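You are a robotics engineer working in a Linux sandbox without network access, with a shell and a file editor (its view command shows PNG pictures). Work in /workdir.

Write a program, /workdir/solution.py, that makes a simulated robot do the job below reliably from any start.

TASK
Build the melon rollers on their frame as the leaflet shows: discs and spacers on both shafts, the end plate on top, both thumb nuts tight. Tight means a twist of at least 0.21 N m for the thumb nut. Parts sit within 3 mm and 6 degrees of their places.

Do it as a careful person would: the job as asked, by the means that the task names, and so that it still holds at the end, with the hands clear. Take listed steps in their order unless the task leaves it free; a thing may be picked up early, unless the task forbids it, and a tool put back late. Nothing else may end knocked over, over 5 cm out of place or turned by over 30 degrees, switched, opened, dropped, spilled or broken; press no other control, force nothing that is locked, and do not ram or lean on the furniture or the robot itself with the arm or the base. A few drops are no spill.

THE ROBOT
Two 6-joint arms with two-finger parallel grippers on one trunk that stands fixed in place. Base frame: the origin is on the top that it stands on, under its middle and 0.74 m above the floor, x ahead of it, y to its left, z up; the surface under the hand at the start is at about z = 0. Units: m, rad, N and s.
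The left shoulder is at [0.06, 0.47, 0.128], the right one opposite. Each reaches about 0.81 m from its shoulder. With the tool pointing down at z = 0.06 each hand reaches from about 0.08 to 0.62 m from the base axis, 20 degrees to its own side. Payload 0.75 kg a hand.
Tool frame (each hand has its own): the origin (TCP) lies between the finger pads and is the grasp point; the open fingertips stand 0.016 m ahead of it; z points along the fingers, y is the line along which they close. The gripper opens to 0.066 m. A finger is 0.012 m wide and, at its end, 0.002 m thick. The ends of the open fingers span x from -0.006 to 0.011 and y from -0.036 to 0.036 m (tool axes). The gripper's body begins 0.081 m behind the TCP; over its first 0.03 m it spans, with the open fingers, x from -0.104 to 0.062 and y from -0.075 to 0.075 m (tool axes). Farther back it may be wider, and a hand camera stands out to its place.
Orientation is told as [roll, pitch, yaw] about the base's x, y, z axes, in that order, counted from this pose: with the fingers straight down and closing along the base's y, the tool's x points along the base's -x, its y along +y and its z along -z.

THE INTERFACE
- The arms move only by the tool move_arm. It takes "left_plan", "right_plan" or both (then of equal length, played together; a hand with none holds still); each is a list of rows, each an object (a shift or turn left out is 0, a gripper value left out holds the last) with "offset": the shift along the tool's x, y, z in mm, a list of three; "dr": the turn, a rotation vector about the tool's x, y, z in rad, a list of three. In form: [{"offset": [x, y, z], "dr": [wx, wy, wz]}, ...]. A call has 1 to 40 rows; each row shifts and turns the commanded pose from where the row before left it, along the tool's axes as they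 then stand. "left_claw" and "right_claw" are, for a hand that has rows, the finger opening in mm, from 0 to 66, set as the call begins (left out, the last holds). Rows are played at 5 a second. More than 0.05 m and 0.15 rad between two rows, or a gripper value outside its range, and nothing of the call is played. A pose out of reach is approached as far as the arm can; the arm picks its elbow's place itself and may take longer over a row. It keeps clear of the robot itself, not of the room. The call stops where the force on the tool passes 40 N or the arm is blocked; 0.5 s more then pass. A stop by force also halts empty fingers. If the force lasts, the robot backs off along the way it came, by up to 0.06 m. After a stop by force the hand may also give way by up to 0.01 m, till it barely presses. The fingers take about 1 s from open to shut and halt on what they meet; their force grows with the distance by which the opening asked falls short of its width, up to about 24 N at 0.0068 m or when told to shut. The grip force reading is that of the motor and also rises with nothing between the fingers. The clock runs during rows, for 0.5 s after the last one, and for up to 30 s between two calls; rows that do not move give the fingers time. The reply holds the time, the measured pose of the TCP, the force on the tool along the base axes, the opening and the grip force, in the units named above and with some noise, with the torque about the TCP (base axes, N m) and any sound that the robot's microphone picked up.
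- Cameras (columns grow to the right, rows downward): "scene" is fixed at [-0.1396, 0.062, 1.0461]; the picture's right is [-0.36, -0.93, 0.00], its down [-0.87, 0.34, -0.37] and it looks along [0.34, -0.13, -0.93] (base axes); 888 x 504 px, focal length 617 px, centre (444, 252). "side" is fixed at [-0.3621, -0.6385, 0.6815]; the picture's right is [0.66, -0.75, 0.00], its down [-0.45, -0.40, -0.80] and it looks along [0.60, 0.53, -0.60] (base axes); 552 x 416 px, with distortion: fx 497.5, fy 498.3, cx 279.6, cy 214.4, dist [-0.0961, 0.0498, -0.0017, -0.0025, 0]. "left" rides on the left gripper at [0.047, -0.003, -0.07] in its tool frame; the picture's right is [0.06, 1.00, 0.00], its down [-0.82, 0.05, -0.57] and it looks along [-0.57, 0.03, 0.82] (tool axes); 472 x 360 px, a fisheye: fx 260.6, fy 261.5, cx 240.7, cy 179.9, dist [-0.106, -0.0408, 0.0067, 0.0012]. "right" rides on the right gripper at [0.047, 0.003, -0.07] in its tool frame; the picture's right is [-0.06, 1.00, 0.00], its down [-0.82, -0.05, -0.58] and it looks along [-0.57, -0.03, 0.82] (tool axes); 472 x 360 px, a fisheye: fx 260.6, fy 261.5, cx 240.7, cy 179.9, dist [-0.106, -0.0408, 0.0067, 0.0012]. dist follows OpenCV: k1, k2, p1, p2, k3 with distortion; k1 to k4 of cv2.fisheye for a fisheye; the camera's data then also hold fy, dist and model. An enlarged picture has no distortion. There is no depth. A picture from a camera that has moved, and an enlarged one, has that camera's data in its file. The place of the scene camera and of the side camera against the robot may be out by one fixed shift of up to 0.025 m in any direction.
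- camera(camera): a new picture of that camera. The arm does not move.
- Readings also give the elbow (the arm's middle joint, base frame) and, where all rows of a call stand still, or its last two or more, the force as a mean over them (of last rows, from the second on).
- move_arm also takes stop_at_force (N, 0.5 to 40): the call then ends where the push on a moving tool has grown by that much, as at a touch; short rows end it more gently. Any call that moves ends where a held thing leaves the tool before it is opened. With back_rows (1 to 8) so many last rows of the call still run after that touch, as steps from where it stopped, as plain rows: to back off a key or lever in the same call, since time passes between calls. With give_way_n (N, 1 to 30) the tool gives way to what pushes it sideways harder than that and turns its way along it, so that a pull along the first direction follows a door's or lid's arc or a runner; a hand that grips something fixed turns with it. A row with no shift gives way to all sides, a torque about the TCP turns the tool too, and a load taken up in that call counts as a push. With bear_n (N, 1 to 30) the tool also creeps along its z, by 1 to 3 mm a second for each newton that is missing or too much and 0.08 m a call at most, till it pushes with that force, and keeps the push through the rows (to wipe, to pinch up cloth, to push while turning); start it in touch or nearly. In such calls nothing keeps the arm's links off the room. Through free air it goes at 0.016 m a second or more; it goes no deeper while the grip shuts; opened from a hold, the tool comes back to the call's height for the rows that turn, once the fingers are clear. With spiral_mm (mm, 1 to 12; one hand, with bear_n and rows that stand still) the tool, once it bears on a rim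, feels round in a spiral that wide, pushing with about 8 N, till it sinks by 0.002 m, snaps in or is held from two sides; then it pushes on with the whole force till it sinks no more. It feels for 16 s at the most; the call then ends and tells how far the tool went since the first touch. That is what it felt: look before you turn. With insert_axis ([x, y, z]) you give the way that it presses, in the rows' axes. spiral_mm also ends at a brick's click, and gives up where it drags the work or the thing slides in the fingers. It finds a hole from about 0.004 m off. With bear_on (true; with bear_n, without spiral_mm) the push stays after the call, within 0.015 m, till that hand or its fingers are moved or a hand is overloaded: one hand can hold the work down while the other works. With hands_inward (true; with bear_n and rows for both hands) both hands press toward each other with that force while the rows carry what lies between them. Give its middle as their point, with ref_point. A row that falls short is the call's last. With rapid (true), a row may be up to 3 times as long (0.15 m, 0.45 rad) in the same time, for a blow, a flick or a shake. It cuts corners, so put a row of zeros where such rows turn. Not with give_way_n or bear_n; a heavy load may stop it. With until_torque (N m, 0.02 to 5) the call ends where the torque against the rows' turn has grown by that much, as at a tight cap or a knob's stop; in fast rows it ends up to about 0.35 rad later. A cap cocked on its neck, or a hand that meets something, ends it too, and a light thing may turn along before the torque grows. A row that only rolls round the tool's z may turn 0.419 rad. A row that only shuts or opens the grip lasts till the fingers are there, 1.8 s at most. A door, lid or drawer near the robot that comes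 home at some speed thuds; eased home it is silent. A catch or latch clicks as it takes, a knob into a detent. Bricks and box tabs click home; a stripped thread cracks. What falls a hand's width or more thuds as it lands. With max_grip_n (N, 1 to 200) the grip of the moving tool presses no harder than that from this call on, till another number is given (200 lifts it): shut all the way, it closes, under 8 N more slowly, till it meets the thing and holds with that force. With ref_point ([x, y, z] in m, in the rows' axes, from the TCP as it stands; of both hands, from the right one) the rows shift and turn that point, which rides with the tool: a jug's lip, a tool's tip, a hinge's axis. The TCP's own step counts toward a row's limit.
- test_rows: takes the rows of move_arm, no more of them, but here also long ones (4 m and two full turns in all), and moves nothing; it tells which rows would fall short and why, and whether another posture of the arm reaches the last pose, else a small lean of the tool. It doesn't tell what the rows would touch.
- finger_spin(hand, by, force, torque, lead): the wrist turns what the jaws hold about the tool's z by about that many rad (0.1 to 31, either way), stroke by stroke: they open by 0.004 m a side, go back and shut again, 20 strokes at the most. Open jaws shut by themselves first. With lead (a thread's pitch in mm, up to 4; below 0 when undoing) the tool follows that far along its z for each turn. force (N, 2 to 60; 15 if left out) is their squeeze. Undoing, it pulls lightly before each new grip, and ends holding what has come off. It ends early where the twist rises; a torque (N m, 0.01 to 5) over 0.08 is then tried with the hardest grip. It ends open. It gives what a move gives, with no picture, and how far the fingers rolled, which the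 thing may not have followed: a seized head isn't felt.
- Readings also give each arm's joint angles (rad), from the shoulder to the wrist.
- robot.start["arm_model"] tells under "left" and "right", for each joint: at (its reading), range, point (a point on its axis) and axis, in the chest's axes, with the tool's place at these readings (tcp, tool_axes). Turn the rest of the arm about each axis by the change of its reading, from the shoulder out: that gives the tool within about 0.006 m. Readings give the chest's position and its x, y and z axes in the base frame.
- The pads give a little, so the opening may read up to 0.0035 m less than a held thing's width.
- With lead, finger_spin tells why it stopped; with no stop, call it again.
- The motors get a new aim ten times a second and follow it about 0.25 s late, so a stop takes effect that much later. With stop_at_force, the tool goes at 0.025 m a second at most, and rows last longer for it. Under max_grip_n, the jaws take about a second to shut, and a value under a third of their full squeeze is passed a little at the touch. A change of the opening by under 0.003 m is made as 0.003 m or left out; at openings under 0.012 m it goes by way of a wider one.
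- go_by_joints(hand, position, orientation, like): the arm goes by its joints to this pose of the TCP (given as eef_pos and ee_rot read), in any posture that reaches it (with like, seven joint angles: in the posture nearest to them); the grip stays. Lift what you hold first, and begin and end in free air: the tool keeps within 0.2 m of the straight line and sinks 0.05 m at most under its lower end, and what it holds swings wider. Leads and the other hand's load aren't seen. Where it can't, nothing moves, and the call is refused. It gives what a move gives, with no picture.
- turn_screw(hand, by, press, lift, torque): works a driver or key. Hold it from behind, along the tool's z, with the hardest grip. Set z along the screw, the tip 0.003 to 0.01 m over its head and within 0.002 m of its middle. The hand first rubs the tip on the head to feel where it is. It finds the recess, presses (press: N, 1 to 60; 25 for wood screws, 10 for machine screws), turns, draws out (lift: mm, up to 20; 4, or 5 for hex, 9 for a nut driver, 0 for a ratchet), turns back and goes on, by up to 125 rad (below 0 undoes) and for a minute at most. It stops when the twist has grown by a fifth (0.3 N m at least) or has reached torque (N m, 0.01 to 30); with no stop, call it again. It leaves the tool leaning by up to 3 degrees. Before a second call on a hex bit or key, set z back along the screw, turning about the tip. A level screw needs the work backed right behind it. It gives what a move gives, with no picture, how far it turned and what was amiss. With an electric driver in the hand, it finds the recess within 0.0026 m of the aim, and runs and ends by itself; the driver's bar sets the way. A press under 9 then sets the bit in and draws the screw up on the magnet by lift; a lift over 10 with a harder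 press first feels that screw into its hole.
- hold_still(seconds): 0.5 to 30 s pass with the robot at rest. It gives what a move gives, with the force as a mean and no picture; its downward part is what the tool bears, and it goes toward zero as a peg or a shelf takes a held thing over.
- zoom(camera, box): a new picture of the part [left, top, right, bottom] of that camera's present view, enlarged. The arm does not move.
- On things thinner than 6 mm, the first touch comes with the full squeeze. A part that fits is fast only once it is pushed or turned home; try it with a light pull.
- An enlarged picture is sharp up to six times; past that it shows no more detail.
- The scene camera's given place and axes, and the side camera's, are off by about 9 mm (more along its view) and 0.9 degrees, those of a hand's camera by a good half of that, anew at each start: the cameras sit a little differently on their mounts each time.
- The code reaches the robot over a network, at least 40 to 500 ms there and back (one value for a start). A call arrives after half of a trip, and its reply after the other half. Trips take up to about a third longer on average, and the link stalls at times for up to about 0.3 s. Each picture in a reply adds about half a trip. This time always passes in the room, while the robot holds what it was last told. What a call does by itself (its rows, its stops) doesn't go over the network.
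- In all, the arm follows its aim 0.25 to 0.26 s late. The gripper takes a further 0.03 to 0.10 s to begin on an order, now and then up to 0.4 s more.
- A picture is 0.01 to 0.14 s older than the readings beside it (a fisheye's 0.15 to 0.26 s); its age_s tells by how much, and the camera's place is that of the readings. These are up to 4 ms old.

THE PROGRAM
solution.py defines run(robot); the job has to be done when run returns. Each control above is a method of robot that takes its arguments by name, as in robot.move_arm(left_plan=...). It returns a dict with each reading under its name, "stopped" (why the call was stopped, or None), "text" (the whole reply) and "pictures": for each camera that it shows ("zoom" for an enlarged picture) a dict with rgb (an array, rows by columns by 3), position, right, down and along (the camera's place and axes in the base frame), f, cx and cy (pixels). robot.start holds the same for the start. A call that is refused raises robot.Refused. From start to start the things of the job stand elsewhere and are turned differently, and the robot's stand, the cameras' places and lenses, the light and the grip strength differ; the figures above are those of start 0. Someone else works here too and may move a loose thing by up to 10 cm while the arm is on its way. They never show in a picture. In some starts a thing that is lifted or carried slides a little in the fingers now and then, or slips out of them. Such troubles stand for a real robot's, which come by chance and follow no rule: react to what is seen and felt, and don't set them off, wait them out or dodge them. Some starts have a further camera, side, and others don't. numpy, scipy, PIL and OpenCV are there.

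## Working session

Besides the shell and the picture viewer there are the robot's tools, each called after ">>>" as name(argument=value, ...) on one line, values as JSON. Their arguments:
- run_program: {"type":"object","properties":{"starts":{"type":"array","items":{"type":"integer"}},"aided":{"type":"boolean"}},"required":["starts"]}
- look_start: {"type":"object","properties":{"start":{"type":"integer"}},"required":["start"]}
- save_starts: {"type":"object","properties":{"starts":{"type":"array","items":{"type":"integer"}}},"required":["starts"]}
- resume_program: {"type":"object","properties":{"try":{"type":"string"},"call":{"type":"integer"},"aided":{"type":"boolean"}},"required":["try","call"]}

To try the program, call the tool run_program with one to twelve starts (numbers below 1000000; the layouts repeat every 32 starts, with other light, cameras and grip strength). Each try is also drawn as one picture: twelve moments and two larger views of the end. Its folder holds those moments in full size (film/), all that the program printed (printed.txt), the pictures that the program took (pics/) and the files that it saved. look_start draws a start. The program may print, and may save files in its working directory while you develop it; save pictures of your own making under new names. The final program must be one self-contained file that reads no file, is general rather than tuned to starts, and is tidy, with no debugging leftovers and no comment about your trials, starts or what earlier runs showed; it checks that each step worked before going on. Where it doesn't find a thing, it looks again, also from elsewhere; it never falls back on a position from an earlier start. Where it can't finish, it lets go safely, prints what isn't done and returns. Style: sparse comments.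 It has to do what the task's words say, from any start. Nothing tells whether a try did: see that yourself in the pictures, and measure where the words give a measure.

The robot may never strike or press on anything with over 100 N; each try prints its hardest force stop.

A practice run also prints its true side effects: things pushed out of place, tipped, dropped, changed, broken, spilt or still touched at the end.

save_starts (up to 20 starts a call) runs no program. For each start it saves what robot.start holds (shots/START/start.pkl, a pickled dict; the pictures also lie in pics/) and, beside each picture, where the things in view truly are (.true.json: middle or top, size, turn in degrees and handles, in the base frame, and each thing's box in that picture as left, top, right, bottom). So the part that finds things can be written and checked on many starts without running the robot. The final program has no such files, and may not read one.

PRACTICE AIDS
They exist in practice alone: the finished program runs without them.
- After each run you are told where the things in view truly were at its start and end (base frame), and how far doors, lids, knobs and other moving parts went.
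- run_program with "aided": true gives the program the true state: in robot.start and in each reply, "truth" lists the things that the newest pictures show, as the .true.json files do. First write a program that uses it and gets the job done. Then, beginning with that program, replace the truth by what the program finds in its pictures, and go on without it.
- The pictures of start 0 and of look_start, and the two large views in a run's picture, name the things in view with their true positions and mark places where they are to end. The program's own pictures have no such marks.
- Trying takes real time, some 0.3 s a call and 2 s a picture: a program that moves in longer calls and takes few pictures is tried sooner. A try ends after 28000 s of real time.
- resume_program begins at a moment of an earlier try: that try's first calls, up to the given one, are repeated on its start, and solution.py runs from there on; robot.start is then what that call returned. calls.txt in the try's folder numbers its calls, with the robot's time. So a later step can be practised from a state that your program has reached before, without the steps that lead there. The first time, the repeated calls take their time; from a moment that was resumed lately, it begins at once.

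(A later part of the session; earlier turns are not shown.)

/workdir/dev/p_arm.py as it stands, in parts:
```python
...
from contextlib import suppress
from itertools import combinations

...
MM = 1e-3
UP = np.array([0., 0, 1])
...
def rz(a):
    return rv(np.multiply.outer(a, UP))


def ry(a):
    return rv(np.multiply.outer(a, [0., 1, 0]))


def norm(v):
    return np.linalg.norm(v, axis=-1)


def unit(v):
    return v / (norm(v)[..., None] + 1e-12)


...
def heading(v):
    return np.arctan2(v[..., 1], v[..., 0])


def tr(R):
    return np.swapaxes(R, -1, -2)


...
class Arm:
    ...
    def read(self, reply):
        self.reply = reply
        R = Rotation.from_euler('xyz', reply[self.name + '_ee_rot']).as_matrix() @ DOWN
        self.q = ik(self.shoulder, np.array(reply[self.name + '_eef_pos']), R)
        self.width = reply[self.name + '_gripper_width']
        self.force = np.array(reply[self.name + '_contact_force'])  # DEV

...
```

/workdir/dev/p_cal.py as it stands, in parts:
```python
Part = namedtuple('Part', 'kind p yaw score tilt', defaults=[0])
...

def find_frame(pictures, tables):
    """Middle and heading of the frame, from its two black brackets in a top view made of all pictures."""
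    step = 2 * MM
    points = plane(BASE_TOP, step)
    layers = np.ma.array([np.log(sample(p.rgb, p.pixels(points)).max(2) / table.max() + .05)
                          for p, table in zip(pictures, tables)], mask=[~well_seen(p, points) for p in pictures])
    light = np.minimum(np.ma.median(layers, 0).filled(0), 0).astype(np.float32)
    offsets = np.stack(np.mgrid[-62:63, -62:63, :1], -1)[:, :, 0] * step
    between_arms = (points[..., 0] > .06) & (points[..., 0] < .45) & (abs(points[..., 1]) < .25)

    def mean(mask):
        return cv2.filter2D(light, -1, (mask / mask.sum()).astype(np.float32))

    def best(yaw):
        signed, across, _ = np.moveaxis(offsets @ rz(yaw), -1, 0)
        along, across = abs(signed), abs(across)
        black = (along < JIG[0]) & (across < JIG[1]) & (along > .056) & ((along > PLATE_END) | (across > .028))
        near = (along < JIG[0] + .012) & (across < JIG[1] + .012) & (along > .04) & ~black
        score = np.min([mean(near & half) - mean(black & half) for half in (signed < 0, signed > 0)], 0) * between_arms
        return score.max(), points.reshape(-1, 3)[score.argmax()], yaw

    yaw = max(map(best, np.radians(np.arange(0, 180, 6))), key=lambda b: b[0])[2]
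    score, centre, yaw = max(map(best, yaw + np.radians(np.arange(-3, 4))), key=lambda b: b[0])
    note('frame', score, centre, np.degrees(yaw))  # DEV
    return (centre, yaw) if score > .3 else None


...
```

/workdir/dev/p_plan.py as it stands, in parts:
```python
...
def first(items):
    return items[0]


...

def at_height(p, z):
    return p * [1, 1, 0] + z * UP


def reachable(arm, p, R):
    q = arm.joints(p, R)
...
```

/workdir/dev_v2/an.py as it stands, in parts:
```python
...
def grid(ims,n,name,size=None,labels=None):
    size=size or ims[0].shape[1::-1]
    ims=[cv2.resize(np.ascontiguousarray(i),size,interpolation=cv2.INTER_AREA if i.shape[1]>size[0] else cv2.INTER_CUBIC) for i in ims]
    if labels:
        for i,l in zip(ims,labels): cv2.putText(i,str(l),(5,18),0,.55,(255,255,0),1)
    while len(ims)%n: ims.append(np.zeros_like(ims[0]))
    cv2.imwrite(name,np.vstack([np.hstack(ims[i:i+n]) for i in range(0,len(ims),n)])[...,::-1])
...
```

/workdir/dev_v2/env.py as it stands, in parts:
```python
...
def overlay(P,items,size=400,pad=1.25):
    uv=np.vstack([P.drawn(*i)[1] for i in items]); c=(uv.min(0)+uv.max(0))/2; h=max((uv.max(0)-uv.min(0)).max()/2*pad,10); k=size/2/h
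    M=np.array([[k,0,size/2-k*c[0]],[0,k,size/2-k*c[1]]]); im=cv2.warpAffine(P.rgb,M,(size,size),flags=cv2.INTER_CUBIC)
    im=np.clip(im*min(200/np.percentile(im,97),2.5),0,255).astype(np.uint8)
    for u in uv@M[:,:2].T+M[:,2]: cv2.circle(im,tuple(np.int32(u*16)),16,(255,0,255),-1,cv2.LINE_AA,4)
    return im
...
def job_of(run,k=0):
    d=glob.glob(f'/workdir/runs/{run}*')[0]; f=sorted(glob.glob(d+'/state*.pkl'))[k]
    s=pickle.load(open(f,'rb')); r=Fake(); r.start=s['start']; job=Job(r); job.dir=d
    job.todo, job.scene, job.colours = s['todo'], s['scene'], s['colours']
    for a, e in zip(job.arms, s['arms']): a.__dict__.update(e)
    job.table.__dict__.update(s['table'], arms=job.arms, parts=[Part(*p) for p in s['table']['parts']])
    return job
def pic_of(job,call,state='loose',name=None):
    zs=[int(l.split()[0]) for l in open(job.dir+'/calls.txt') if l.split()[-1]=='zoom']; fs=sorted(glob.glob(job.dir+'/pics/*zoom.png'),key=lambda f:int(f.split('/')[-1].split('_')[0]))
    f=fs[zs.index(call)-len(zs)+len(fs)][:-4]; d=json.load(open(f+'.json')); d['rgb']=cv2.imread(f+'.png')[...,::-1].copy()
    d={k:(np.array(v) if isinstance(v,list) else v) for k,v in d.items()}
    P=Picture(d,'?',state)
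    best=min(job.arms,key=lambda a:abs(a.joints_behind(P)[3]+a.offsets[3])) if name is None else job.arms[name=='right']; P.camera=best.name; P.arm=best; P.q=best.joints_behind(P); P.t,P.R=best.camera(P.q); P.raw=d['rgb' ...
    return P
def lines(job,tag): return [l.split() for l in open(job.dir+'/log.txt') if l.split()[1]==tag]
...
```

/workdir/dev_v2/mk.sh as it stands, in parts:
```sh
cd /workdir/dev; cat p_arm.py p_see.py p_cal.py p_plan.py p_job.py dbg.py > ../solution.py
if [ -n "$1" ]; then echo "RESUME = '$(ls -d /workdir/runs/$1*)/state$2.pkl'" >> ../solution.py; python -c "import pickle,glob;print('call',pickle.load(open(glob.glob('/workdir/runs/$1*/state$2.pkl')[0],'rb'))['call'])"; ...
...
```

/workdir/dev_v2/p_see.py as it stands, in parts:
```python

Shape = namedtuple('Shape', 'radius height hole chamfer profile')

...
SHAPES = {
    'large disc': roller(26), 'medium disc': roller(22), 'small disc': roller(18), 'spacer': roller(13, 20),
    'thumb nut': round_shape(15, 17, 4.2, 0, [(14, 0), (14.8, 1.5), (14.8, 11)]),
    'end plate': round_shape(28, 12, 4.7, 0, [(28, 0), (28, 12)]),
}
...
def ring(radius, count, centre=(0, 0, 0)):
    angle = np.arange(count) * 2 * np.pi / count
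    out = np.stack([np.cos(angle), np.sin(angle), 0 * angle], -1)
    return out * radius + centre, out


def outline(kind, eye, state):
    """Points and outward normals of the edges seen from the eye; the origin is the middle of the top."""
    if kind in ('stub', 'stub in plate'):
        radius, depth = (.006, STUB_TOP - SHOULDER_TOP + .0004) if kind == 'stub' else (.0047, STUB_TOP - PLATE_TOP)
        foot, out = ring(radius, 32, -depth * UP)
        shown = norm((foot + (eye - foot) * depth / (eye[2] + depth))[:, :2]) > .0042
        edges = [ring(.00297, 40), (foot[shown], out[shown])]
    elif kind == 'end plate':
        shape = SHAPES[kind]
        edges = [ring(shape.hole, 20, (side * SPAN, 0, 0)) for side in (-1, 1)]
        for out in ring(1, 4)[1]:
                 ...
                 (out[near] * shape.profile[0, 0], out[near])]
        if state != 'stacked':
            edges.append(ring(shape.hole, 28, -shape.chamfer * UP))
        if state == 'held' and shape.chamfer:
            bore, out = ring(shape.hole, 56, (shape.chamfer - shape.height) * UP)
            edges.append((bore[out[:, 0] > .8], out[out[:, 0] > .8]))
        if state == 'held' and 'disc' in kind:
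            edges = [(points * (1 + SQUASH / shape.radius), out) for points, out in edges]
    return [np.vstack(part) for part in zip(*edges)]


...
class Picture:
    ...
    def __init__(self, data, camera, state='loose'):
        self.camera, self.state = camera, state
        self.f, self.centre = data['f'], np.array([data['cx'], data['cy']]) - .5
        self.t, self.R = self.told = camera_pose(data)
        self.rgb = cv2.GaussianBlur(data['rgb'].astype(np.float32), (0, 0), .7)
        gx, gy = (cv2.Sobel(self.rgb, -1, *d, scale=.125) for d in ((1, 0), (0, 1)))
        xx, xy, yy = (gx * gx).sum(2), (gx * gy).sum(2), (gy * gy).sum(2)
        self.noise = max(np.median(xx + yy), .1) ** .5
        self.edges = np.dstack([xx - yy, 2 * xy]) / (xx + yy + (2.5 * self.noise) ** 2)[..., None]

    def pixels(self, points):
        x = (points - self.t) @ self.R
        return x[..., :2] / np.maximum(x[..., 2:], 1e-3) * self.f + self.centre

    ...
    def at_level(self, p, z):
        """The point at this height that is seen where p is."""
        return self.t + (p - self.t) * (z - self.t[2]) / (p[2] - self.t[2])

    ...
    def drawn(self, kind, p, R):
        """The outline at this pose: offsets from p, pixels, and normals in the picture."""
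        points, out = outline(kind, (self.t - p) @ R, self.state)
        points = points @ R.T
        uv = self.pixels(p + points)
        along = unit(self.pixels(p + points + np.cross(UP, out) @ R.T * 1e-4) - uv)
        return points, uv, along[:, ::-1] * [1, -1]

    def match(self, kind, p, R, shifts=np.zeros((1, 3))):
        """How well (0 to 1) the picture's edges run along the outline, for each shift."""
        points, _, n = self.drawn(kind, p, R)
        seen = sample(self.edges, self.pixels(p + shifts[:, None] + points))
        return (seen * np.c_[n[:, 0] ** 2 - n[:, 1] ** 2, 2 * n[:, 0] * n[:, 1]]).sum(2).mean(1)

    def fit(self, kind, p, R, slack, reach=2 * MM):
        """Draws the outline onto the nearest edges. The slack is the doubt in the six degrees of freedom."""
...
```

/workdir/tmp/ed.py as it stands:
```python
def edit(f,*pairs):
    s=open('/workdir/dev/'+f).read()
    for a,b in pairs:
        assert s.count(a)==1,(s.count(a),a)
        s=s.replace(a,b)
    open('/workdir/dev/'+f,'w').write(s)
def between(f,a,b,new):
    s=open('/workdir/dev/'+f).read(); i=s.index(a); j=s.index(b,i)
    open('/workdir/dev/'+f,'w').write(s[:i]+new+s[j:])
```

View /workdir/tmp/a.png

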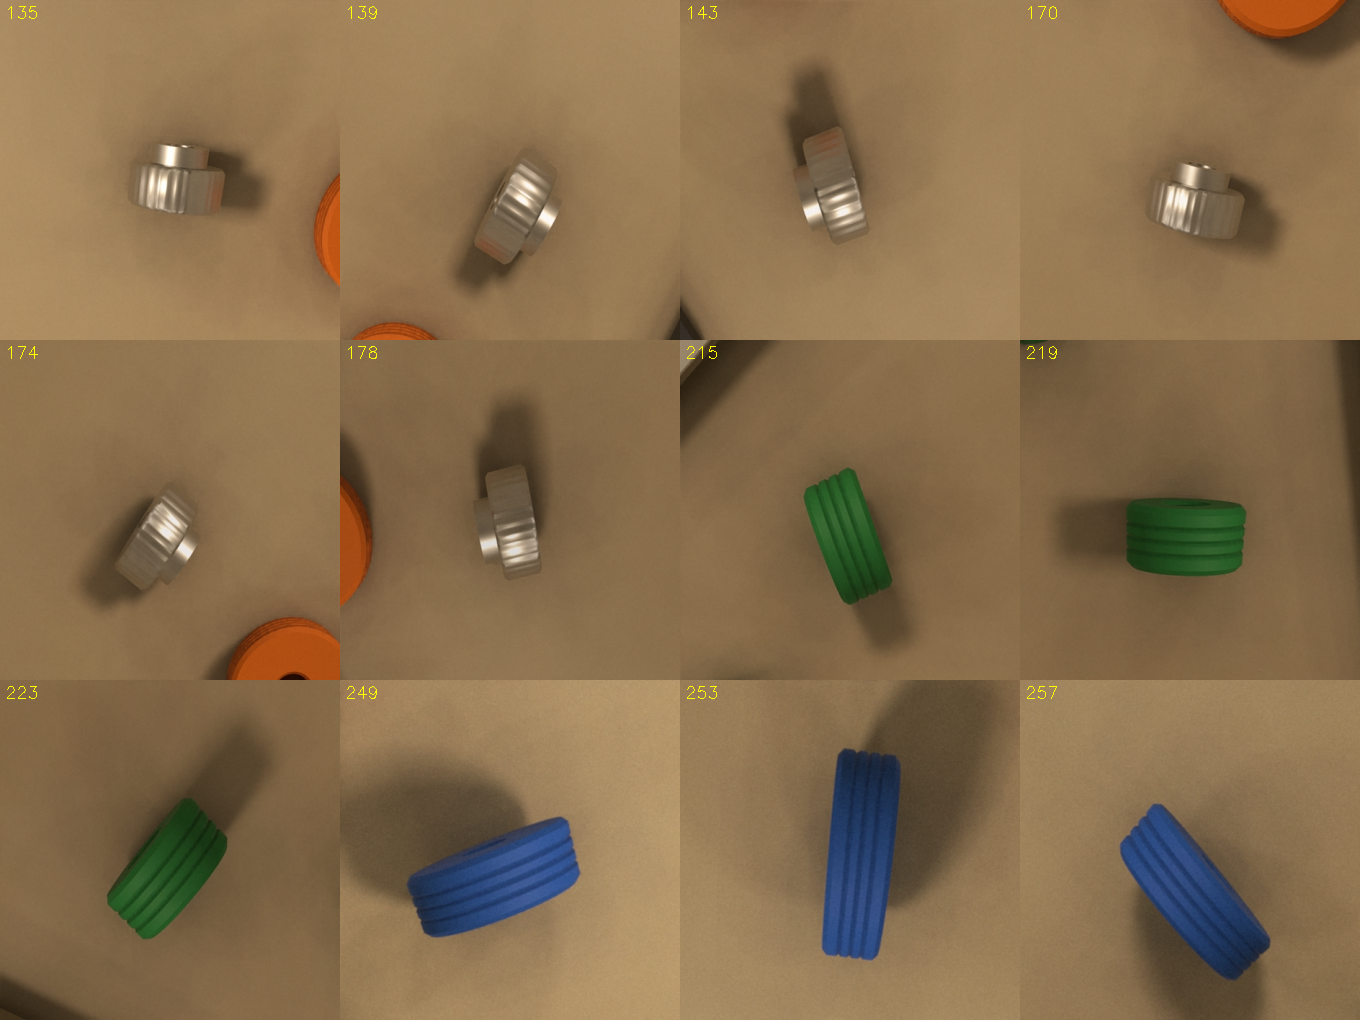

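```bash
cd /workdir; python - <<'E'
exec(open('tmp/ed.py').read())
edit('p_see.py',("[(14, 0), (14.8, 1.5), (14.8, 11)]","[(14, 0), (14.8, 1.5), (14.8, 11), (8, 11.01), (8, 17)]"),
('''def outline(kind, eye, state):
    """Points and outward normals of the edges seen from the eye; the origin is the middle of the top."""
    if kind in''','''def tumbled_outline(shape, eye):
    """Points and tangents of the rims and flanks of a round part, less what the part itself hides."""
    edges = []
    for radius, depth in [*shape.profile, (shape.hole + shape.chamfer, 0), (shape.hole + shape.chamfer, shape.height)]:
        points, out = ring(radius, int(radius / .0005), -depth * UP)
        edges.append((points, np.cross(UP, out)))
    for (radius, top), (other, bottom) in zip(shape.profile, shape.profile[1:]):
        if radius == other:
            for angle in heading(eye) + np.array([-1, 1]) * np.arccos(min(radius / norm(eye[:2]), 1)):
                points = radius * rz(angle)[:, 0] - np.arange(top + MM, bottom, 1.5 * MM)[:, None] * UP
                edges.append((points, points * 0 + UP))
    points, tangents = (np.vstack(part) for part in zip(*edges))
    sight = points[:, None] + unit(eye - points)[:, None] * np.geomspace(.0004, .05, 30)[:, None]
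    solid = np.interp(-sight[..., 2], shape.profile[:, 1], shape.profile[:, 0], 0, 0)
    shown = (norm(sight[..., :2]) > solid - .0001).all(1)
    return points[shown], tangents[shown]


def outline(kind, eye, state):
    """Points and tangents of the edges seen from the eye; the origin is the middle of the top."""
    if state == 'fallen':
        return tumbled_outline(SHAPES[kind], eye)
    if kind in'''),
('''    return [np.vstack(part) for part in zip(*edges)]
''','''    points, out = (np.vstack(part) for part in zip(*edges))
    return points, np.cross(UP, out)
'''),
('''        points, out = outline(kind, (self.t - p) @ R, self.state)''','''        points, tangents = outline(kind, (self.t - p) @ R, self.state)'''),
("np.cross(UP, out) @ R.T * 1e-4","tangents @ R.T * 1e-4"))
edit('p_cal.py',('''def find_frame(''','''def attitudes(kind):
    """Each way in which a round part can rest: yaw, tilt, axes, and its top as seen from under its rim's middle."""
    profile, nut = SHAPES[kind].profile, kind == 'thumb nut'
    turns = [(yaw, tilt) for tilt in [90, 41][:1 + nut] for yaw in range(0, 180 + 180 * nut, 12)]
    for yaw, tilt in np.radians([(0, 0), (0, 180)][:1 + nut] + turns):
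        R = rz(yaw) @ ry(tilt)
        yield yaw, tilt, R, at_height(R[:, 2] * profile[1:3, 1].mean(), max(profile @ [np.sin(tilt), np.cos(tilt)]))


def find_fallen(picture, kind, spots, count):
    """The best fits of the part, in any attitude, among the spots on the table."""
    picture.state, poses, found = 'fallen', list(attitudes(kind)), []
    tiles = np.unique((spots / .03).round(), axis=0, return_inverse=True)[1].ravel()
    for tile in np.unique(tiles):
        near = spots[tiles == tile]
        for _, tilt, R, top in poses:
            scores = picture.match(kind, top + near.mean(0), R, near - near.mean(0))
            found.append((scores.max(), tilt, R, top, near[scores.argmax()]))
    parts = []
    for _, tilt, R, top, spot in sorted(found, key=lambda f: -f[0])[:count]:
        p, axes, score = picture.fit(kind, spot + top, R, [3 * MM, 3 * MM, 1.5 * MM, .03, .03, .15])
        parts.append(Part(kind, picture.at_level(p, top[2]) - top, heading(axes[:, 2]), score, tilt))
    return sorted(parts, key=lambda part: -part.score)


def find_frame('''))
edit('p_plan.py',('''def at_height(p, z):
    return p * [1, 1, 0] + z * UP


''',''))
edit('p_arm.py',('''def tr(R):''','''def at_height(p, z):
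    return p * [1, 1, 0] + z * UP


def tr(R):'''))
E
cat > tmp/t22.py <<'E'
exec(open('/workdir/dev/env.py').read())
job=job_of('030_start33',-1); ims=[];lab=[]
at={'thumb1':(.041,.304),'thumb2':(.1,.22),'small':(.377,.136),'large':(.078,-.224)}
for l in lines(job,'shot'):
    if l[-1]!=sys.argv[1]: continue
    c=int(l[0]); kind=' '.join(l[3:-1]); P=pic_of(job,c,name=l[2]); p=np.r_[at[l[3]+('' if l[3]!='thumb' else '1' if c<150 else '2')],0]
    spots=p+np.stack(np.mgrid[-14:15,-14:15,:1],-1).reshape(-1,3)*MM
    t=time.time(); parts=find_fallen(P,kind,spots,12)
    best={}
    for q in parts: best.setdefault((round(np.degrees(q.tilt)),round(np.degrees(q.yaw)/30)*30),round(float(q.score),2))
    b=parts[0]; print(c,kind,(b.p-p)*1e3,round(np.degrees(b.yaw)),best,round(time.time()-t,1))
    R=rz(b.yaw)@ry(b.tilt); pr=SHAPES[kind].profile
    ims.append(overlay(P,[(kind,b.p+at_height(R[:, 2] * pr[1:3, 1].mean(), max(pr @ [np.sin(b.tilt), np.cos(b.tilt)])),R)])); lab.append(c)
grid(ims,4,'tmp/a.png',(340,340),lab)
E
python tmp/t22.py wide; python tmp/t22.py close
```

```text
134 thumb nut [ 2.25 -1.63 -0.  ] 68 {(41, 60): 0.39, (0, 120): 0.39, (0, -30): 0.37, (180, 0): 0.37, (41, 90): 0.36, (41, -90): 0.35, (41, -60): 0.33, (41, -120): 0.32, (41, 120): 0.31} 0.3
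138 thumb nut [6.12 2.26 0.  ] -140 {(0, -150): 0.42, (41, -120): 0.41, (180, 120): 0.41, (41, 90): 0.38, (41, -180): 0.37, (0, -60): 0.35, (41, 60): 0.32, (41, -90): 0.31} 0.4
142 thumb nut [ 1.43 -1.49 -0.  ] 27 {(41, 30): 0.44, (41, -90): 0.41, (41, 60): 0.41, (41, -120): 0.4, (0, -60): 0.37, (90, -90): 0.35, (41, -30): 0.34, (41, 0): 0.34} 0.3
169 thumb nut [ 3.03 -2.08 -0.  ] -82 {(41, -90): 0.37, (41, 90): 0.36, (41, 120): 0.35, (0, 30): 0.33, (41, 150): 0.32, (41, -60): 0.31, (0, 150): 0.3} 0.3
173 thumb nut [ 3.51 -2.55 -0.  ] 100 {(41, 90): 0.4, (0, 150): 0.38, (180, -30): 0.36, (41, 120): 0.35, (41, -150): 0.34, (41, 150): 0.3, (0, 180): 0.28} 0.3
177 thumb nut [ 8.87 -0.66 -0.  ] 121 {(180, 120): 0.42, (41, 90): 0.41, (41, 30): 0.4, (41, 60): 0.4, (41, -60): 0.35, (0, -30): 0.28} 0.3
214 small disc [2.3  4.79 0.  ] 69 {(90, 60): 0.56, (90, 90): 0.47, (0, -150): 0.28, (90, 30): 0.25, (0, 120): 0.18} 0.1
218 small disc [3.57 3.69 0.  ] 70 {(90, 60): 0.58, (90, 90): 0.44, (0, 180): 0.28, (0, 90): 0.22} 0.1
222 small disc [4.13 4.64 0.  ] 70 {(90, 60): 0.65, (90, 90): 0.54, (0, 150): 0.3, (0, 60): 0.24} 0.1
248 large disc [ 5.57  3.19 -0.  ] 100 {(90, 90): 0.5, (90, 120): 0.37, (90, 60): 0.17, (0, -150): 0.16} 0.2
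252 large disc [ 7.14  3.31 -0.  ] 101 {(90, 90): 0.5, (90, 60): 0.19, (90, 120): 0.18} 0.2
256 large disc [ 5.98  3.46 -0.  ] 100 {(90, 90): 0.57, (90, 120): 0.25, (90, 60): 0.2} 0.2
135 thumb nut [13.28 -3.09 -0.  ] -99 {(90, -90): 0.33, (0, 120): 0.28, (90, 180): 0.26, (180, -180): 0.25, (90, 0): 0.25, (180, -90): 0.24, (41, -60): 0.23, (41, 60): 0.23, (41, -90): 0.22, (41, 90): 0.21} 0.4
139 thumb nut [11.51 -5.19 -0.  ] -107 {(90, -120): 0.34, (90, -90): 0.33, (41, 60): 0.28, (41, 90): 0.25, (180, -180): 0.24, (41, -90): 0.22, (0, -30): 0.21, (180, -150): 0.2, (41, -30): 0.17} 0.4
143 thumb nut [12.71 -3.5  -0.  ] -101 {(90, -90): 0.34, (90, -120): 0.27, (41, 60): 0.26, (90, 180): 0.24, (90, 60): 0.24, (41, 90): 0.23, (41, -60): 0.22, (41, 0): 0.19, (41, -90): 0.19} 0.4
170 thumb nut [10.09 -6.36 -0.  ] -63 {(180, -60): 0.33, (0, 90): 0.3, (90, 0): 0.29, (90, -180): 0.29, (90, 180): 0.27, (41, -60): 0.25, (41, 90): 0.24, (41, 0): 0.18} 0.3
174 thumb nut [10.21 -5.57 -0.  ] -100 {(90, -90): 0.3, (90, 90): 0.29, (41, -90): 0.29, (41, 90): 0.26, (180, 30): 0.25, (0, 120): 0.23, (41, -60): 0.22, (41, 60): 0.19} 0.3
178 thumb nut [ 9.16  0.56 -0.  ] 83 {(90, 90): 0.27, (41, 90): 0.26, (41, 120): 0.25, (41, -60): 0.23, (41, -90): 0.22, (41, 60): 0.22, (41, -30): 0.22, (41, 0): 0.19, (180, -120): 0.18} 0.3
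215 small disc [3.41 3.97 0.  ] 70 {(90, 60): 0.5, (90, 90): 0.23} 0.1
219 small disc [3.64 3.46 0.  ] 70 {(90, 60): 0.58, (90, 90): 0.23} 0.1
223 small disc [3.83 4.28 0.  ] 70 {(90, 60): 0.56, (90, 90): 0.32} 0.1
249 large disc [ 5.69  3.81 -0.  ] 99 {(90, 90): 0.36, (90, 120): 0.24} 0.2
253 large disc [ 6.12  2.41 -0.  ] 100 {(90, 90): 0.32, (90, 120): 0.24} 0.2
257 large disc [ 7.1   4.08 -0.  ] 103 {(90, 90): 0.34, (90, 120): 0.17} 0.2
```

View /workdir/tmp/a.png

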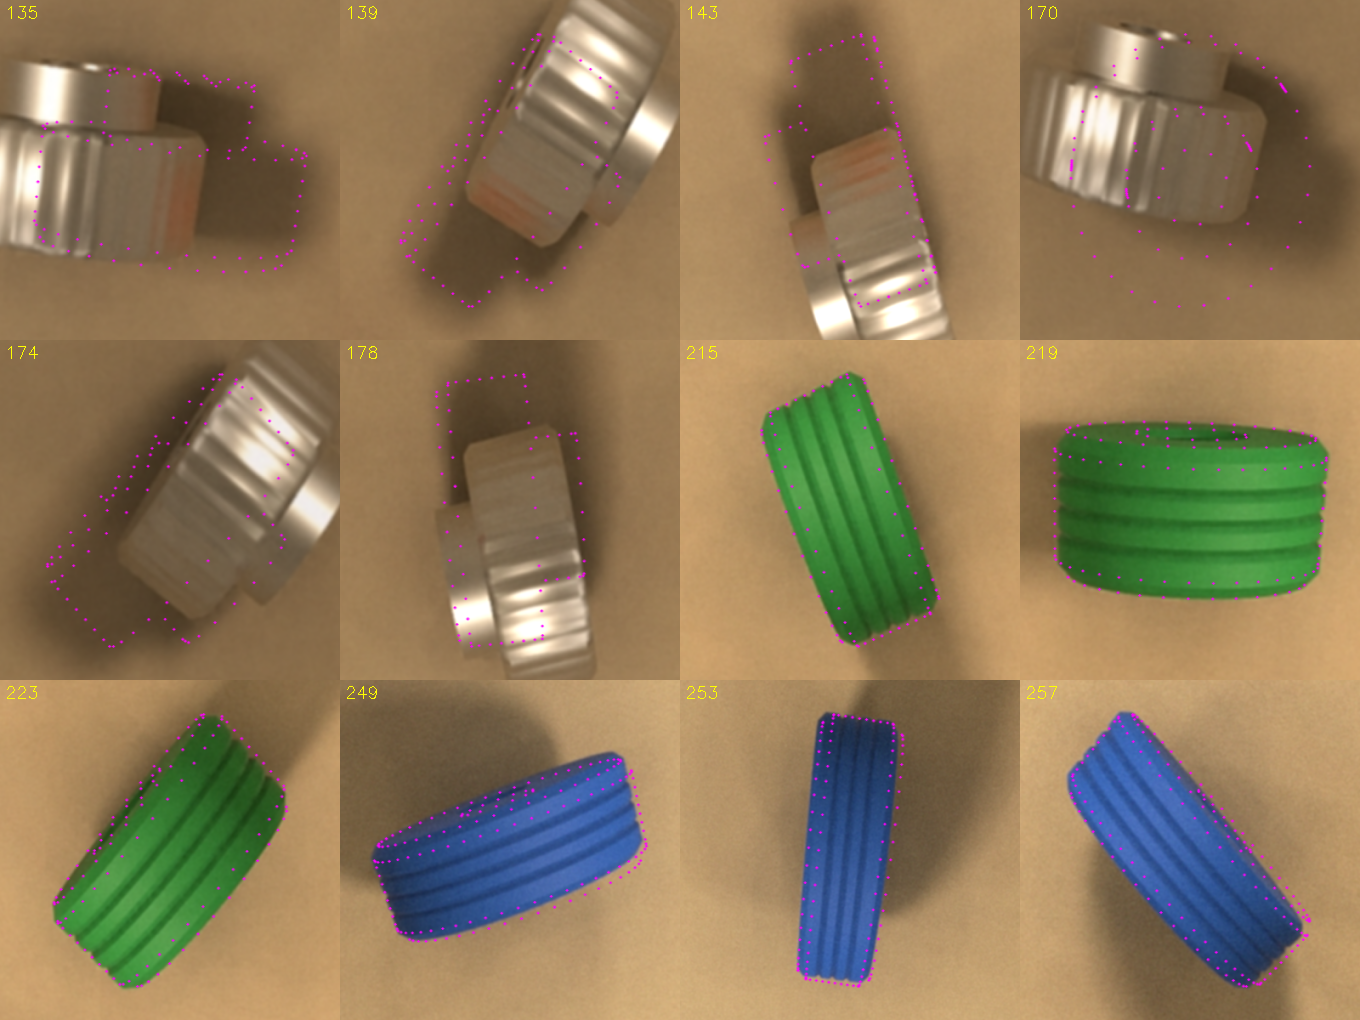

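```bash
cd /workdir; python - <<'E'
exec(open('tmp/ed.py').read())
edit('p_see.py',('''        self.rgb = cv2.GaussianBlur(data['rgb'].astype(np.float32), (0, 0), .7)
''','''        self.rgb = cv2.GaussianBlur(data['rgb'].astype(np.float32), (0, 0), .7)
        self.find_edges()

    def find_edges(self):
'''),('''    def pixels(self, points):''','''    def without_shadows(self, near):
        """A copy that keeps only the sharp edges, for finding a part in any attitude."""
        other, scale = copy(self), self.f / norm(near - self.t)
        other.state, other.rgb = 'fallen', self.rgb - cv2.GaussianBlur(self.rgb, (0, 0), max(SG * MM * scale, 1.5))
        other.find_edges()
        other.edges = cv2.GaussianBlur(other.edges, (0, 0), SB * MM * scale)
        return other

    def pixels(self, points):'''),("Shape = namedtuple","SG, SB = .6, .2\nShape = namedtuple"))
edit('p_arm.py',("from itertools","from copy import copy\nfrom itertools"))
edit('p_cal.py',("picture.state, poses, found = 'fallen', list(attitudes(kind)), []","picture, poses, found = picture.without_shadows(spots.mean(0)), list(attitudes(kind)), []"))
E
sed -i "s/^at=/exec(sys.argv[2]) if len(sys.argv)>2 else 0\nat=/; s/^    R=rz/    P.state='fallen'; R=rz/; s/{'thumb1':(.041,.304),'thumb2':(.1,.22)/{'thumb1':(.043,.302),'thumb2':(.102,.218)/" tmp/t22.py
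python tmp/t22.py wide | head -6;  python tmp/t22.py close "SG=1"| head -6; python tmp/t22.py close 
```

```text
134 thumb nut [ 0.59 -0.87 -0.  ] 80 {(41, 90): 0.36, (180, 0): 0.35, (41, -90): 0.34, (41, 60): 0.32, (41, 120): 0.28, (0, -30): 0.27, (0, -120): 0.25, (41, 30): 0.2} 0.4
138 thumb nut [-0.02  1.44 -0.  ] -97 {(90, -90): 0.41, (41, 90): 0.38, (41, 30): 0.37, (0, -120): 0.35, (41, -120): 0.34, (41, 60): 0.33, (41, -150): 0.31} 0.4
142 thumb nut [-0.51 -0.59 -0.  ] 60 {(41, 60): 0.39, (41, 30): 0.35, (41, 90): 0.34, (41, -90): 0.31, (41, -120): 0.31} 0.4
169 thumb nut [-0.09 -0.37  0.  ] -88 {(90, -90): 0.35, (41, 90): 0.32, (41, -90): 0.3, (180, 0): 0.3, (41, 120): 0.28, (41, -120): 0.25, (41, -150): 0.23} 0.4
173 thumb nut [ 0.05 -0.12 -0.  ] -87 {(90, -90): 0.47, (41, 60): 0.36, (41, 120): 0.35, (41, 90): 0.33, (0, -150): 0.32, (41, -120): 0.31, (180, 150): 0.3, (41, -150): 0.28} 0.4
177 thumb nut [ 0.9  -0.39 -0.  ] -91 {(90, -90): 0.49, (41, 90): 0.38, (41, -120): 0.36, (41, -90): 0.36, (41, 60): 0.35, (90, 60): 0.24} 0.4
135 thumb nut [ 7.23 -4.24 -0.  ] -89 {(180, -90): 0.28, (90, -90): 0.28, (180, -120): 0.25, (0, 30): 0.24, (90, 0): 0.24, (90, 180): 0.23, (41, -90): 0.22, (41, 0): 0.2, (41, 90): 0.16} 0.4
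139 thumb nut [-0.43  0.59 -0.  ] -100 {(90, -90): 0.32, (41, -30): 0.22, (41, 90): 0.2, (90, 0): 0.19, (180, -30): 0.19, (41, -90): 0.18, (180, 90): 0.18, (41, -120): 0.15, (41, 120): 0.13} 0.4
143 thumb nut [-0.39  0.75 -0.  ] -100 {(90, -90): 0.37, (41, 90): 0.23, (41, 60): 0.22, (41, -90): 0.2, (90, 180): 0.19, (41, -30): 0.18} 0.4
170 thumb nut [ 4.45 -4.2   0.  ] 4 {(90, 0): 0.25, (180, -60): 0.24, (0, 150): 0.24, (180, -150): 0.23, (41, 0): 0.21, (41, 90): 0.2, (41, -60): 0.19, (90, 180): 0.18} 0.4
174 thumb nut [ 5.24 -0.27 -0.  ] -86 {(90, -90): 0.24, (180, -30): 0.21, (41, 90): 0.21, (41, -90): 0.21, (41, -60): 0.17, (41, 120): 0.16, (180, 0): 0.14, (41, -120): 0.12} 0.4
178 thumb nut [-0.09 -0.5  -0.  ] -90 {(90, -90): 0.41, (41, 90): 0.21, (90, 90): 0.19, (41, 0): 0.18, (41, -90): 0.18, (41, 60): 0.18, (41, -180): 0.15} 0.4
135 thumb nut [ 1.69  0.35 -0.  ] -97 {(90, -90): 0.28, (180, -90): 0.28, (0, 150): 0.24, (90, 180): 0.24, (180, -120): 0.22, (90, 0): 0.22, (41, -90): 0.22, (41, 60): 0.19, (41, 0): 0.18} 0.4
139 thumb nut [-0.44  0.62 -0.  ] -100 {(90, -90): 0.31, (41, 90): 0.24, (41, -120): 0.23, (180, -30): 0.2, (90, 0): 0.19, (180, 180): 0.18, (41, -30): 0.18} 0.4
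143 thumb nut [-0.38  0.78 -0.  ] -100 {(90, -90): 0.35, (41, 90): 0.21, (41, 60): 0.21, (41, 0): 0.2, (41, -90): 0.19, (41, 180): 0.18} 0.4
170 thumb nut [ 4.32 -4.39  0.  ] 3 {(90, 0): 0.24, (180, -30): 0.23, (0, 120): 0.22, (41, 90): 0.2, (0, 180): 0.2, (41, -90): 0.19, (180, -90): 0.18, (41, -60): 0.18, (41, 30): 0.16} 0.4
174 thumb nut [ 7.46 -0.13 -0.  ] -87 {(90, -90): 0.25, (180, 30): 0.22, (41, 90): 0.21, (90, 180): 0.2, (41, -30): 0.18, (41, 120): 0.16, (180, 0): 0.16, (41, -60): 0.16} 0.4
178 thumb nut [-0.07 -0.49 -0.  ] -90 {(90, -90): 0.36, (41, 90): 0.22, (41, 60): 0.19, (41, -90): 0.19, (41, -60): 0.18, (41, 0): 0.18} 0.4
215 small disc [3.43 3.98 0.  ] 70 {(90, 60): 0.46, (90, 90): 0.22} 0.2
219 small disc [3.64 3.46 0.  ] 70 {(90, 60): 0.47, (90, 90): 0.23} 0.2
223 small disc [3.86 4.27 0.  ] 70 {(90, 60): 0.46, (90, 90): 0.26} 0.2
249 large disc [ 5.61  3.71 -0.  ] 100 {(90, 90): 0.27, (90, 120): 0.21} 0.2
253 large disc [ 6.49  2.07 -0.  ] 99 {(90, 90): 0.24, (90, 120): 0.19} 0.2
257 large disc [ 6.8   4.64 -0.  ] 104 {(90, 90): 0.21, (90, 120): 0.14} 0.2
```

View /workdir/tmp/a.png

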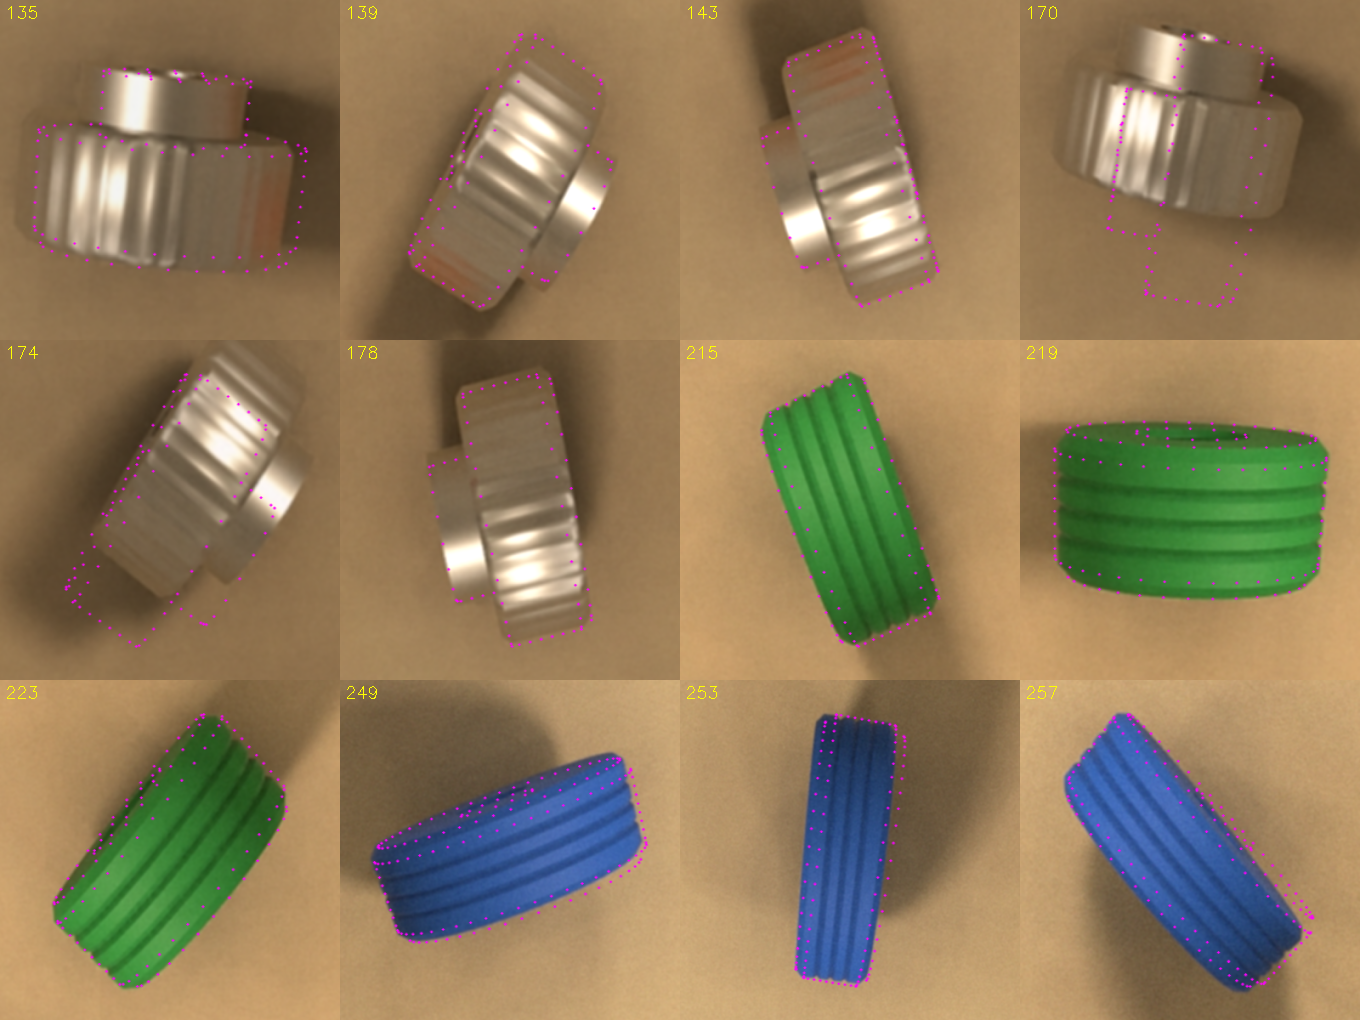

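```bash
cd /workdir; python - <<'E'
exec(open('tmp/ed.py').read())
between('p_see.py','def tumbled_outline','def outline(','''def tumbled_outline(kind, eye):
    """Points and tangents of a round part's rims, flanks and knurl, less what the part itself hides."""
    shape, edges = SHAPES[kind], []
    for radius, depth in [*shape.profile, (shape.hole + shape.chamfer, 0), (shape.hole + shape.chamfer, shape.height)]:
        points, out = ring(radius, int(min(radius / .0005, 32)), -depth * UP)
        edges.append((points, np.cross(UP, out)))
    for (radius, top), (other, bottom) in zip(shape.profile, shape.profile[1:]):
        spread = np.linspace(-1, 1, 7 if kind == 'thumb nut' and top < .005 else 2) * (radius == other)
        for angle in heading(eye) + spread * np.arccos(min(radius / norm(eye[:2]), 1)) if spread.any() else []:
            points = radius * rz(angle)[:, 0] - np.arange(top + MM, bottom, 2 * MM)[:, None] * UP
            edges.append((points, points * 0 + UP))
    points, tangents = (np.vstack(part) for part in zip(*edges))
    sight = points[:, None] + unit(eye - points)[:, None] * np.geomspace(.0004, .05, 30)[:, None]
    solid = np.interp(-sight[..., 2], shape.profile[:, 1], shape.profile[:, 0], 0, 0)
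    shown = (norm(sight[..., :2]) > solid - .0001).all(1)
    return points[shown], tangents[shown]


''')
edit('p_see.py',("tumbled_outline(SHAPES[kind], eye)","tumbled_outline(kind, eye)"))
between('p_cal.py','def find_fallen','def find_frame(','''def find_fallen(pictures, kind, spots):
    """For each tilt, the pose among the spots on the table that fits all pictures best; the best comes first."""
    middle, best = spots.mean(0), {}
    pictures = [picture.without_shadows(middle) for picture in pictures]
    for yaw, tilt, R, top in attitudes(kind):
        scores = np.mean([picture.match(kind, middle + top, R, spots - middle) for picture in pictures], 0)
        best.setdefault(tilt, []).append(Part(kind, spots[scores.argmax()], yaw, scores.max(), tilt))
    return sorted(sum(best.values(), []), key=lambda part: -part.score)


''')
E
cat > tmp/t22.py <<'E'
exec(open('/workdir/dev/env.py').read())
job=job_of('030_start33',-1); ims=[];lab=[]
exec(sys.argv[2]) if len(sys.argv)>2 else 0
L=[l for l in lines(job,'shot') if l[-1]==sys.argv[1]]
for k,at in enumerate([(.043,.302),(.102,.218),(.3805,.140),(.084,-.221)]):
    ls=L[3*k:3*k+3]; kind=' '.join(ls[0][3:-1]); Ps=[pic_of(job,int(l[0]),name=l[2]) for l in ls]; p=np.r_[at,0]
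    spots=p+np.stack(np.mgrid[-14:15,-14:15,:1],-1).reshape(-1,3)*MM
    for sub in ([0,1,2],[0],[1],[2])[:4 if k<2 else 1]:
        t=time.time(); parts=find_fallen([Ps[i] for i in sub],kind,spots)
        best={}
        for q in parts[:30]: best.setdefault((round(np.degrees(q.tilt)),round(np.degrees(q.yaw)/60)*60),round(float(q.score),2))
        b=parts[0]; print(sub,kind,(b.p-p)*1e3,round(np.degrees(b.yaw)),dict(list(best.items())[:6]),round(time.time()-t,1))
E
for o in "SG,SB=.6,.2" "SG,SB=.6,.5" "SG,SB=1.2,.4"; do echo $o; python tmp/t22.py close "$o"; done; python tmp/t22.py wide "SG,SB=.6,.4"
```

```text
SG,SB=.6,.2
[0, 1, 2] thumb nut [2. 0. 0.] 264 {(90, 240): 0.23, (90, 60): 0.18, (41, 60): 0.13, (180, 0): 0.13, (41, 300): 0.13, (0, 0): 0.12} 1.1
[0] thumb nut [2. 1. 0.] 264 {(90, 240): 0.24, (180, 0): 0.21, (90, 180): 0.19, (0, 0): 0.19, (41, 300): 0.17, (90, 360): 0.17} 0.3
[1] thumb nut [0. 0. 0.] 264 {(90, 240): 0.23, (0, 0): 0.16, (180, 0): 0.16, (90, 60): 0.16, (90, 300): 0.15, (41, 60): 0.14} 0.3
[2] thumb nut [2. 0. 0.] 264 {(90, 240): 0.27, (90, 60): 0.21, (41, 60): 0.15, (41, 360): 0.13, (0, 0): 0.13, (41, 300): 0.13} 0.3
[0, 1, 2] thumb nut [ 3. -1.  0.] 276 {(90, 300): 0.19, (90, 240): 0.19, (180, 0): 0.14, (90, 120): 0.14, (90, 60): 0.13, (41, 60): 0.13} 0.8
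[0] thumb nut [2. 0. 0.] 276 {(90, 300): 0.23, (180, 0): 0.19, (90, 240): 0.19, (0, 0): 0.18, (90, 0): 0.15, (41, 300): 0.15} 0.3
[1] thumb nut [ 6. -1.  0.] 264 {(90, 240): 0.23, (90, 300): 0.23, (180, 0): 0.19, (0, 0): 0.16, (90, 60): 0.15, (41, 60): 0.14} 0.3
[2] thumb nut [ 1. -1.  0.] 264 {(90, 240): 0.22, (90, 300): 0.2, (90, 120): 0.17, (90, 60): 0.17, (41, 60): 0.15, (41, 180): 0.13} 0.3
[0, 1, 2] small disc [0. 0. 0.] 72 {(90, 60): 0.4, (90, 120): 0.12, (0, 0): 0.06, (90, 0): 0.04, (90, 180): 0.04} 0.2
[0, 1, 2] large disc [ 1. -1.  0.] 96 {(90, 120): 0.18, (90, 60): 0.1, (0, 0): 0.04, (90, 180): 0.02, (90, 0): 0.01} 0.2
SG,SB=.6,.5
[0, 1, 2] thumb nut [2. 0. 0.] 264 {(90, 240): 0.21, (90, 60): 0.16, (41, 60): 0.12, (41, 300): 0.11, (180, 0): 0.11, (41, 240): 0.11} 1.1
[0] thumb nut [2. 1. 0.] 264 {(90, 240): 0.22, (180, 0): 0.19, (90, 180): 0.17, (0, 0): 0.16, (90, 60): 0.16, (41, 60): 0.15} 0.3
[1] thumb nut [0. 0. 0.] 264 {(90, 240): 0.22, (0, 0): 0.15, (90, 60): 0.15, (180, 0): 0.15, (90, 300): 0.14, (41, 60): 0.13} 0.3
[2] thumb nut [2. 0. 0.] 264 {(90, 240): 0.25, (90, 60): 0.19, (41, 60): 0.14, (41, 300): 0.12, (0, 0): 0.11, (41, 360): 0.11} 0.3
[0, 1, 2] thumb nut [3. 0. 0.] 276 {(90, 300): 0.18, (90, 240): 0.18, (180, 0): 0.13, (90, 120): 0.12, (90, 60): 0.12, (41, 60): 0.12} 0.9
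[0] thumb nut [2. 0. 0.] 276 {(90, 300): 0.2, (180, 0): 0.18, (90, 240): 0.16, (0, 0): 0.15, (90, 180): 0.14, (41, 60): 0.14} 0.3
[1] thumb nut [ 3. -1.  0.] 276 {(90, 300): 0.21, (90, 240): 0.2, (180, 0): 0.17, (0, 0): 0.16, (90, 60): 0.13, (90, 180): 0.12} 0.3
[2] thumb nut [ 1. -1.  0.] 264 {(90, 240): 0.2, (90, 300): 0.19, (90, 60): 0.15, (90, 120): 0.15, (41, 60): 0.13, (41, 120): 0.12} 0.3
[0, 1, 2] small disc [0. 0. 0.] 72 {(90, 60): 0.37, (90, 120): 0.11, (0, 0): 0.06, (90, 180): 0.03, (90, 0): 0.03} 0.2
[0, 1, 2] large disc [ 1. -1.  0.] 96 {(90, 120): 0.18, (90, 60): 0.09, (0, 0): 0.03, (90, 180): 0.02, (90, 0): 0.0} 0.2
SG,SB=1.2,.4
[0, 1, 2] thumb nut [2. 0. 0.] 264 {(90, 240): 0.23, (90, 60): 0.17, (41, 60): 0.13, (41, 300): 0.13, (180, 0): 0.13, (90, 300): 0.13} 1.2
[0] thumb nut [2. 1. 0.] 264 {(90, 240): 0.26, (180, 0): 0.21, (90, 180): 0.19, (0, 0): 0.18, (90, 60): 0.18, (41, 240): 0.16} 0.3
[1] thumb nut [ 7. -1.  0.] 264 {(90, 240): 0.23, (180, 0): 0.19, (0, 0): 0.17, (90, 60): 0.16, (41, 60): 0.14, (90, 180): 0.14} 0.3
[2] thumb nut [2. 0. 0.] 264 {(90, 240): 0.28, (90, 60): 0.19, (41, 60): 0.15, (41, 300): 0.14, (90, 300): 0.14, (41, 180): 0.13} 0.3
[0, 1, 2] thumb nut [ 3. -1.  0.] 276 {(90, 300): 0.2, (90, 240): 0.2, (180, 0): 0.15, (41, 60): 0.14, (90, 120): 0.14, (41, 120): 0.13} 0.8
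[0] thumb nut [2. 0. 0.] 276 {(90, 300): 0.23, (180, 0): 0.21, (0, 0): 0.18, (90, 240): 0.17, (90, 180): 0.16, (41, 60): 0.15} 0.3
[1] thumb nut [ 3. -1.  0.] 276 {(90, 300): 0.23, (90, 240): 0.23, (0, 0): 0.18, (180, 0): 0.18, (90, 180): 0.16, (90, 60): 0.15} 0.3
[2] thumb nut [ 2. -1.  0.] 276 {(90, 300): 0.22, (90, 240): 0.21, (90, 120): 0.17, (41, 60): 0.16, (41, 120): 0.15, (90, 60): 0.15} 0.3
[0, 1, 2] small disc [0. 0. 0.] 72 {(90, 60): 0.43, (90, 120): 0.14, (0, 0): 0.07, (90, 0): 0.03, (90, 180): 0.03} 0.3
[0, 1, 2] large disc [0. 1. 0.] 96 {(90, 120): 0.24, (90, 60): 0.13, (0, 0): 0.05, (90, 180): 0.02, (90, 0): -0.0} 0.2
[0, 1, 2] thumb nut [-1.  1.  0.] 264 {(90, 240): 0.28, (41, 120): 0.23, (41, 0): 0.23, (41, 60): 0.23, (90, 60): 0.22, (41, 240): 0.21} 1.1
[0] thumb nut [-1. -2.  0.] 0 {(180, 0): 0.3, (41, 120): 0.27, (90, 240): 0.25, (41, 240): 0.25, (41, 300): 0.24, (41, 0): 0.22} 0.3
[1] thumb nut [0. 1. 0.] 264 {(90, 240): 0.34, (180, 0): 0.32, (0, 0): 0.31, (41, 60): 0.3, (90, 60): 0.28, (41, 0): 0.28} 0.3
[2] thumb nut [ 3. -2.  0.] 264 {(90, 240): 0.3, (41, 0): 0.29, (41, 180): 0.27, (41, 60): 0.27, (90, 60): 0.26, (180, 0): 0.25} 0.3
[0, 1, 2] thumb nut [ 0. -1.  0.] 276 {(90, 300): 0.26, (90, 240): 0.24, (41, 120): 0.23, (41, 240): 0.22, (90, 120): 0.22, (0, 0): 0.21} 0.9
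[0] thumb nut [11. -1.  0.] 0 {(180, 0): 0.24, (41, 120): 0.24, (90, 300): 0.24, (41, 300): 0.23, (41, 180): 0.22, (41, 240): 0.21} 0.3
[1] thumb nut [5. 6. 0.] 0 {(0, 0): 0.35, (180, 0): 0.33, (90, 300): 0.33, (90, 240): 0.3, (41, 240): 0.26, (41, 60): 0.26} 0.3
[2] thumb nut [2. 0. 0.] 276 {(90, 300): 0.31, (90, 240): 0.3, (0, 0): 0.3, (90, 120): 0.29, (180, 0): 0.27, (41, 180): 0.27} 0.3
[0, 1, 2] small disc [0. 0. 0.] 72 {(90, 60): 0.6, (90, 120): 0.22, (0, 0): 0.15, (90, 0): 0.05, (90, 180): 0.02} 0.2
[0, 1, 2] large disc [0. 1. 0.] 96 {(90, 120): 0.35, (90, 60): 0.19, (0, 0): 0.11, (90, 180): 0.03, (90, 0): 0.01} 0.2
```

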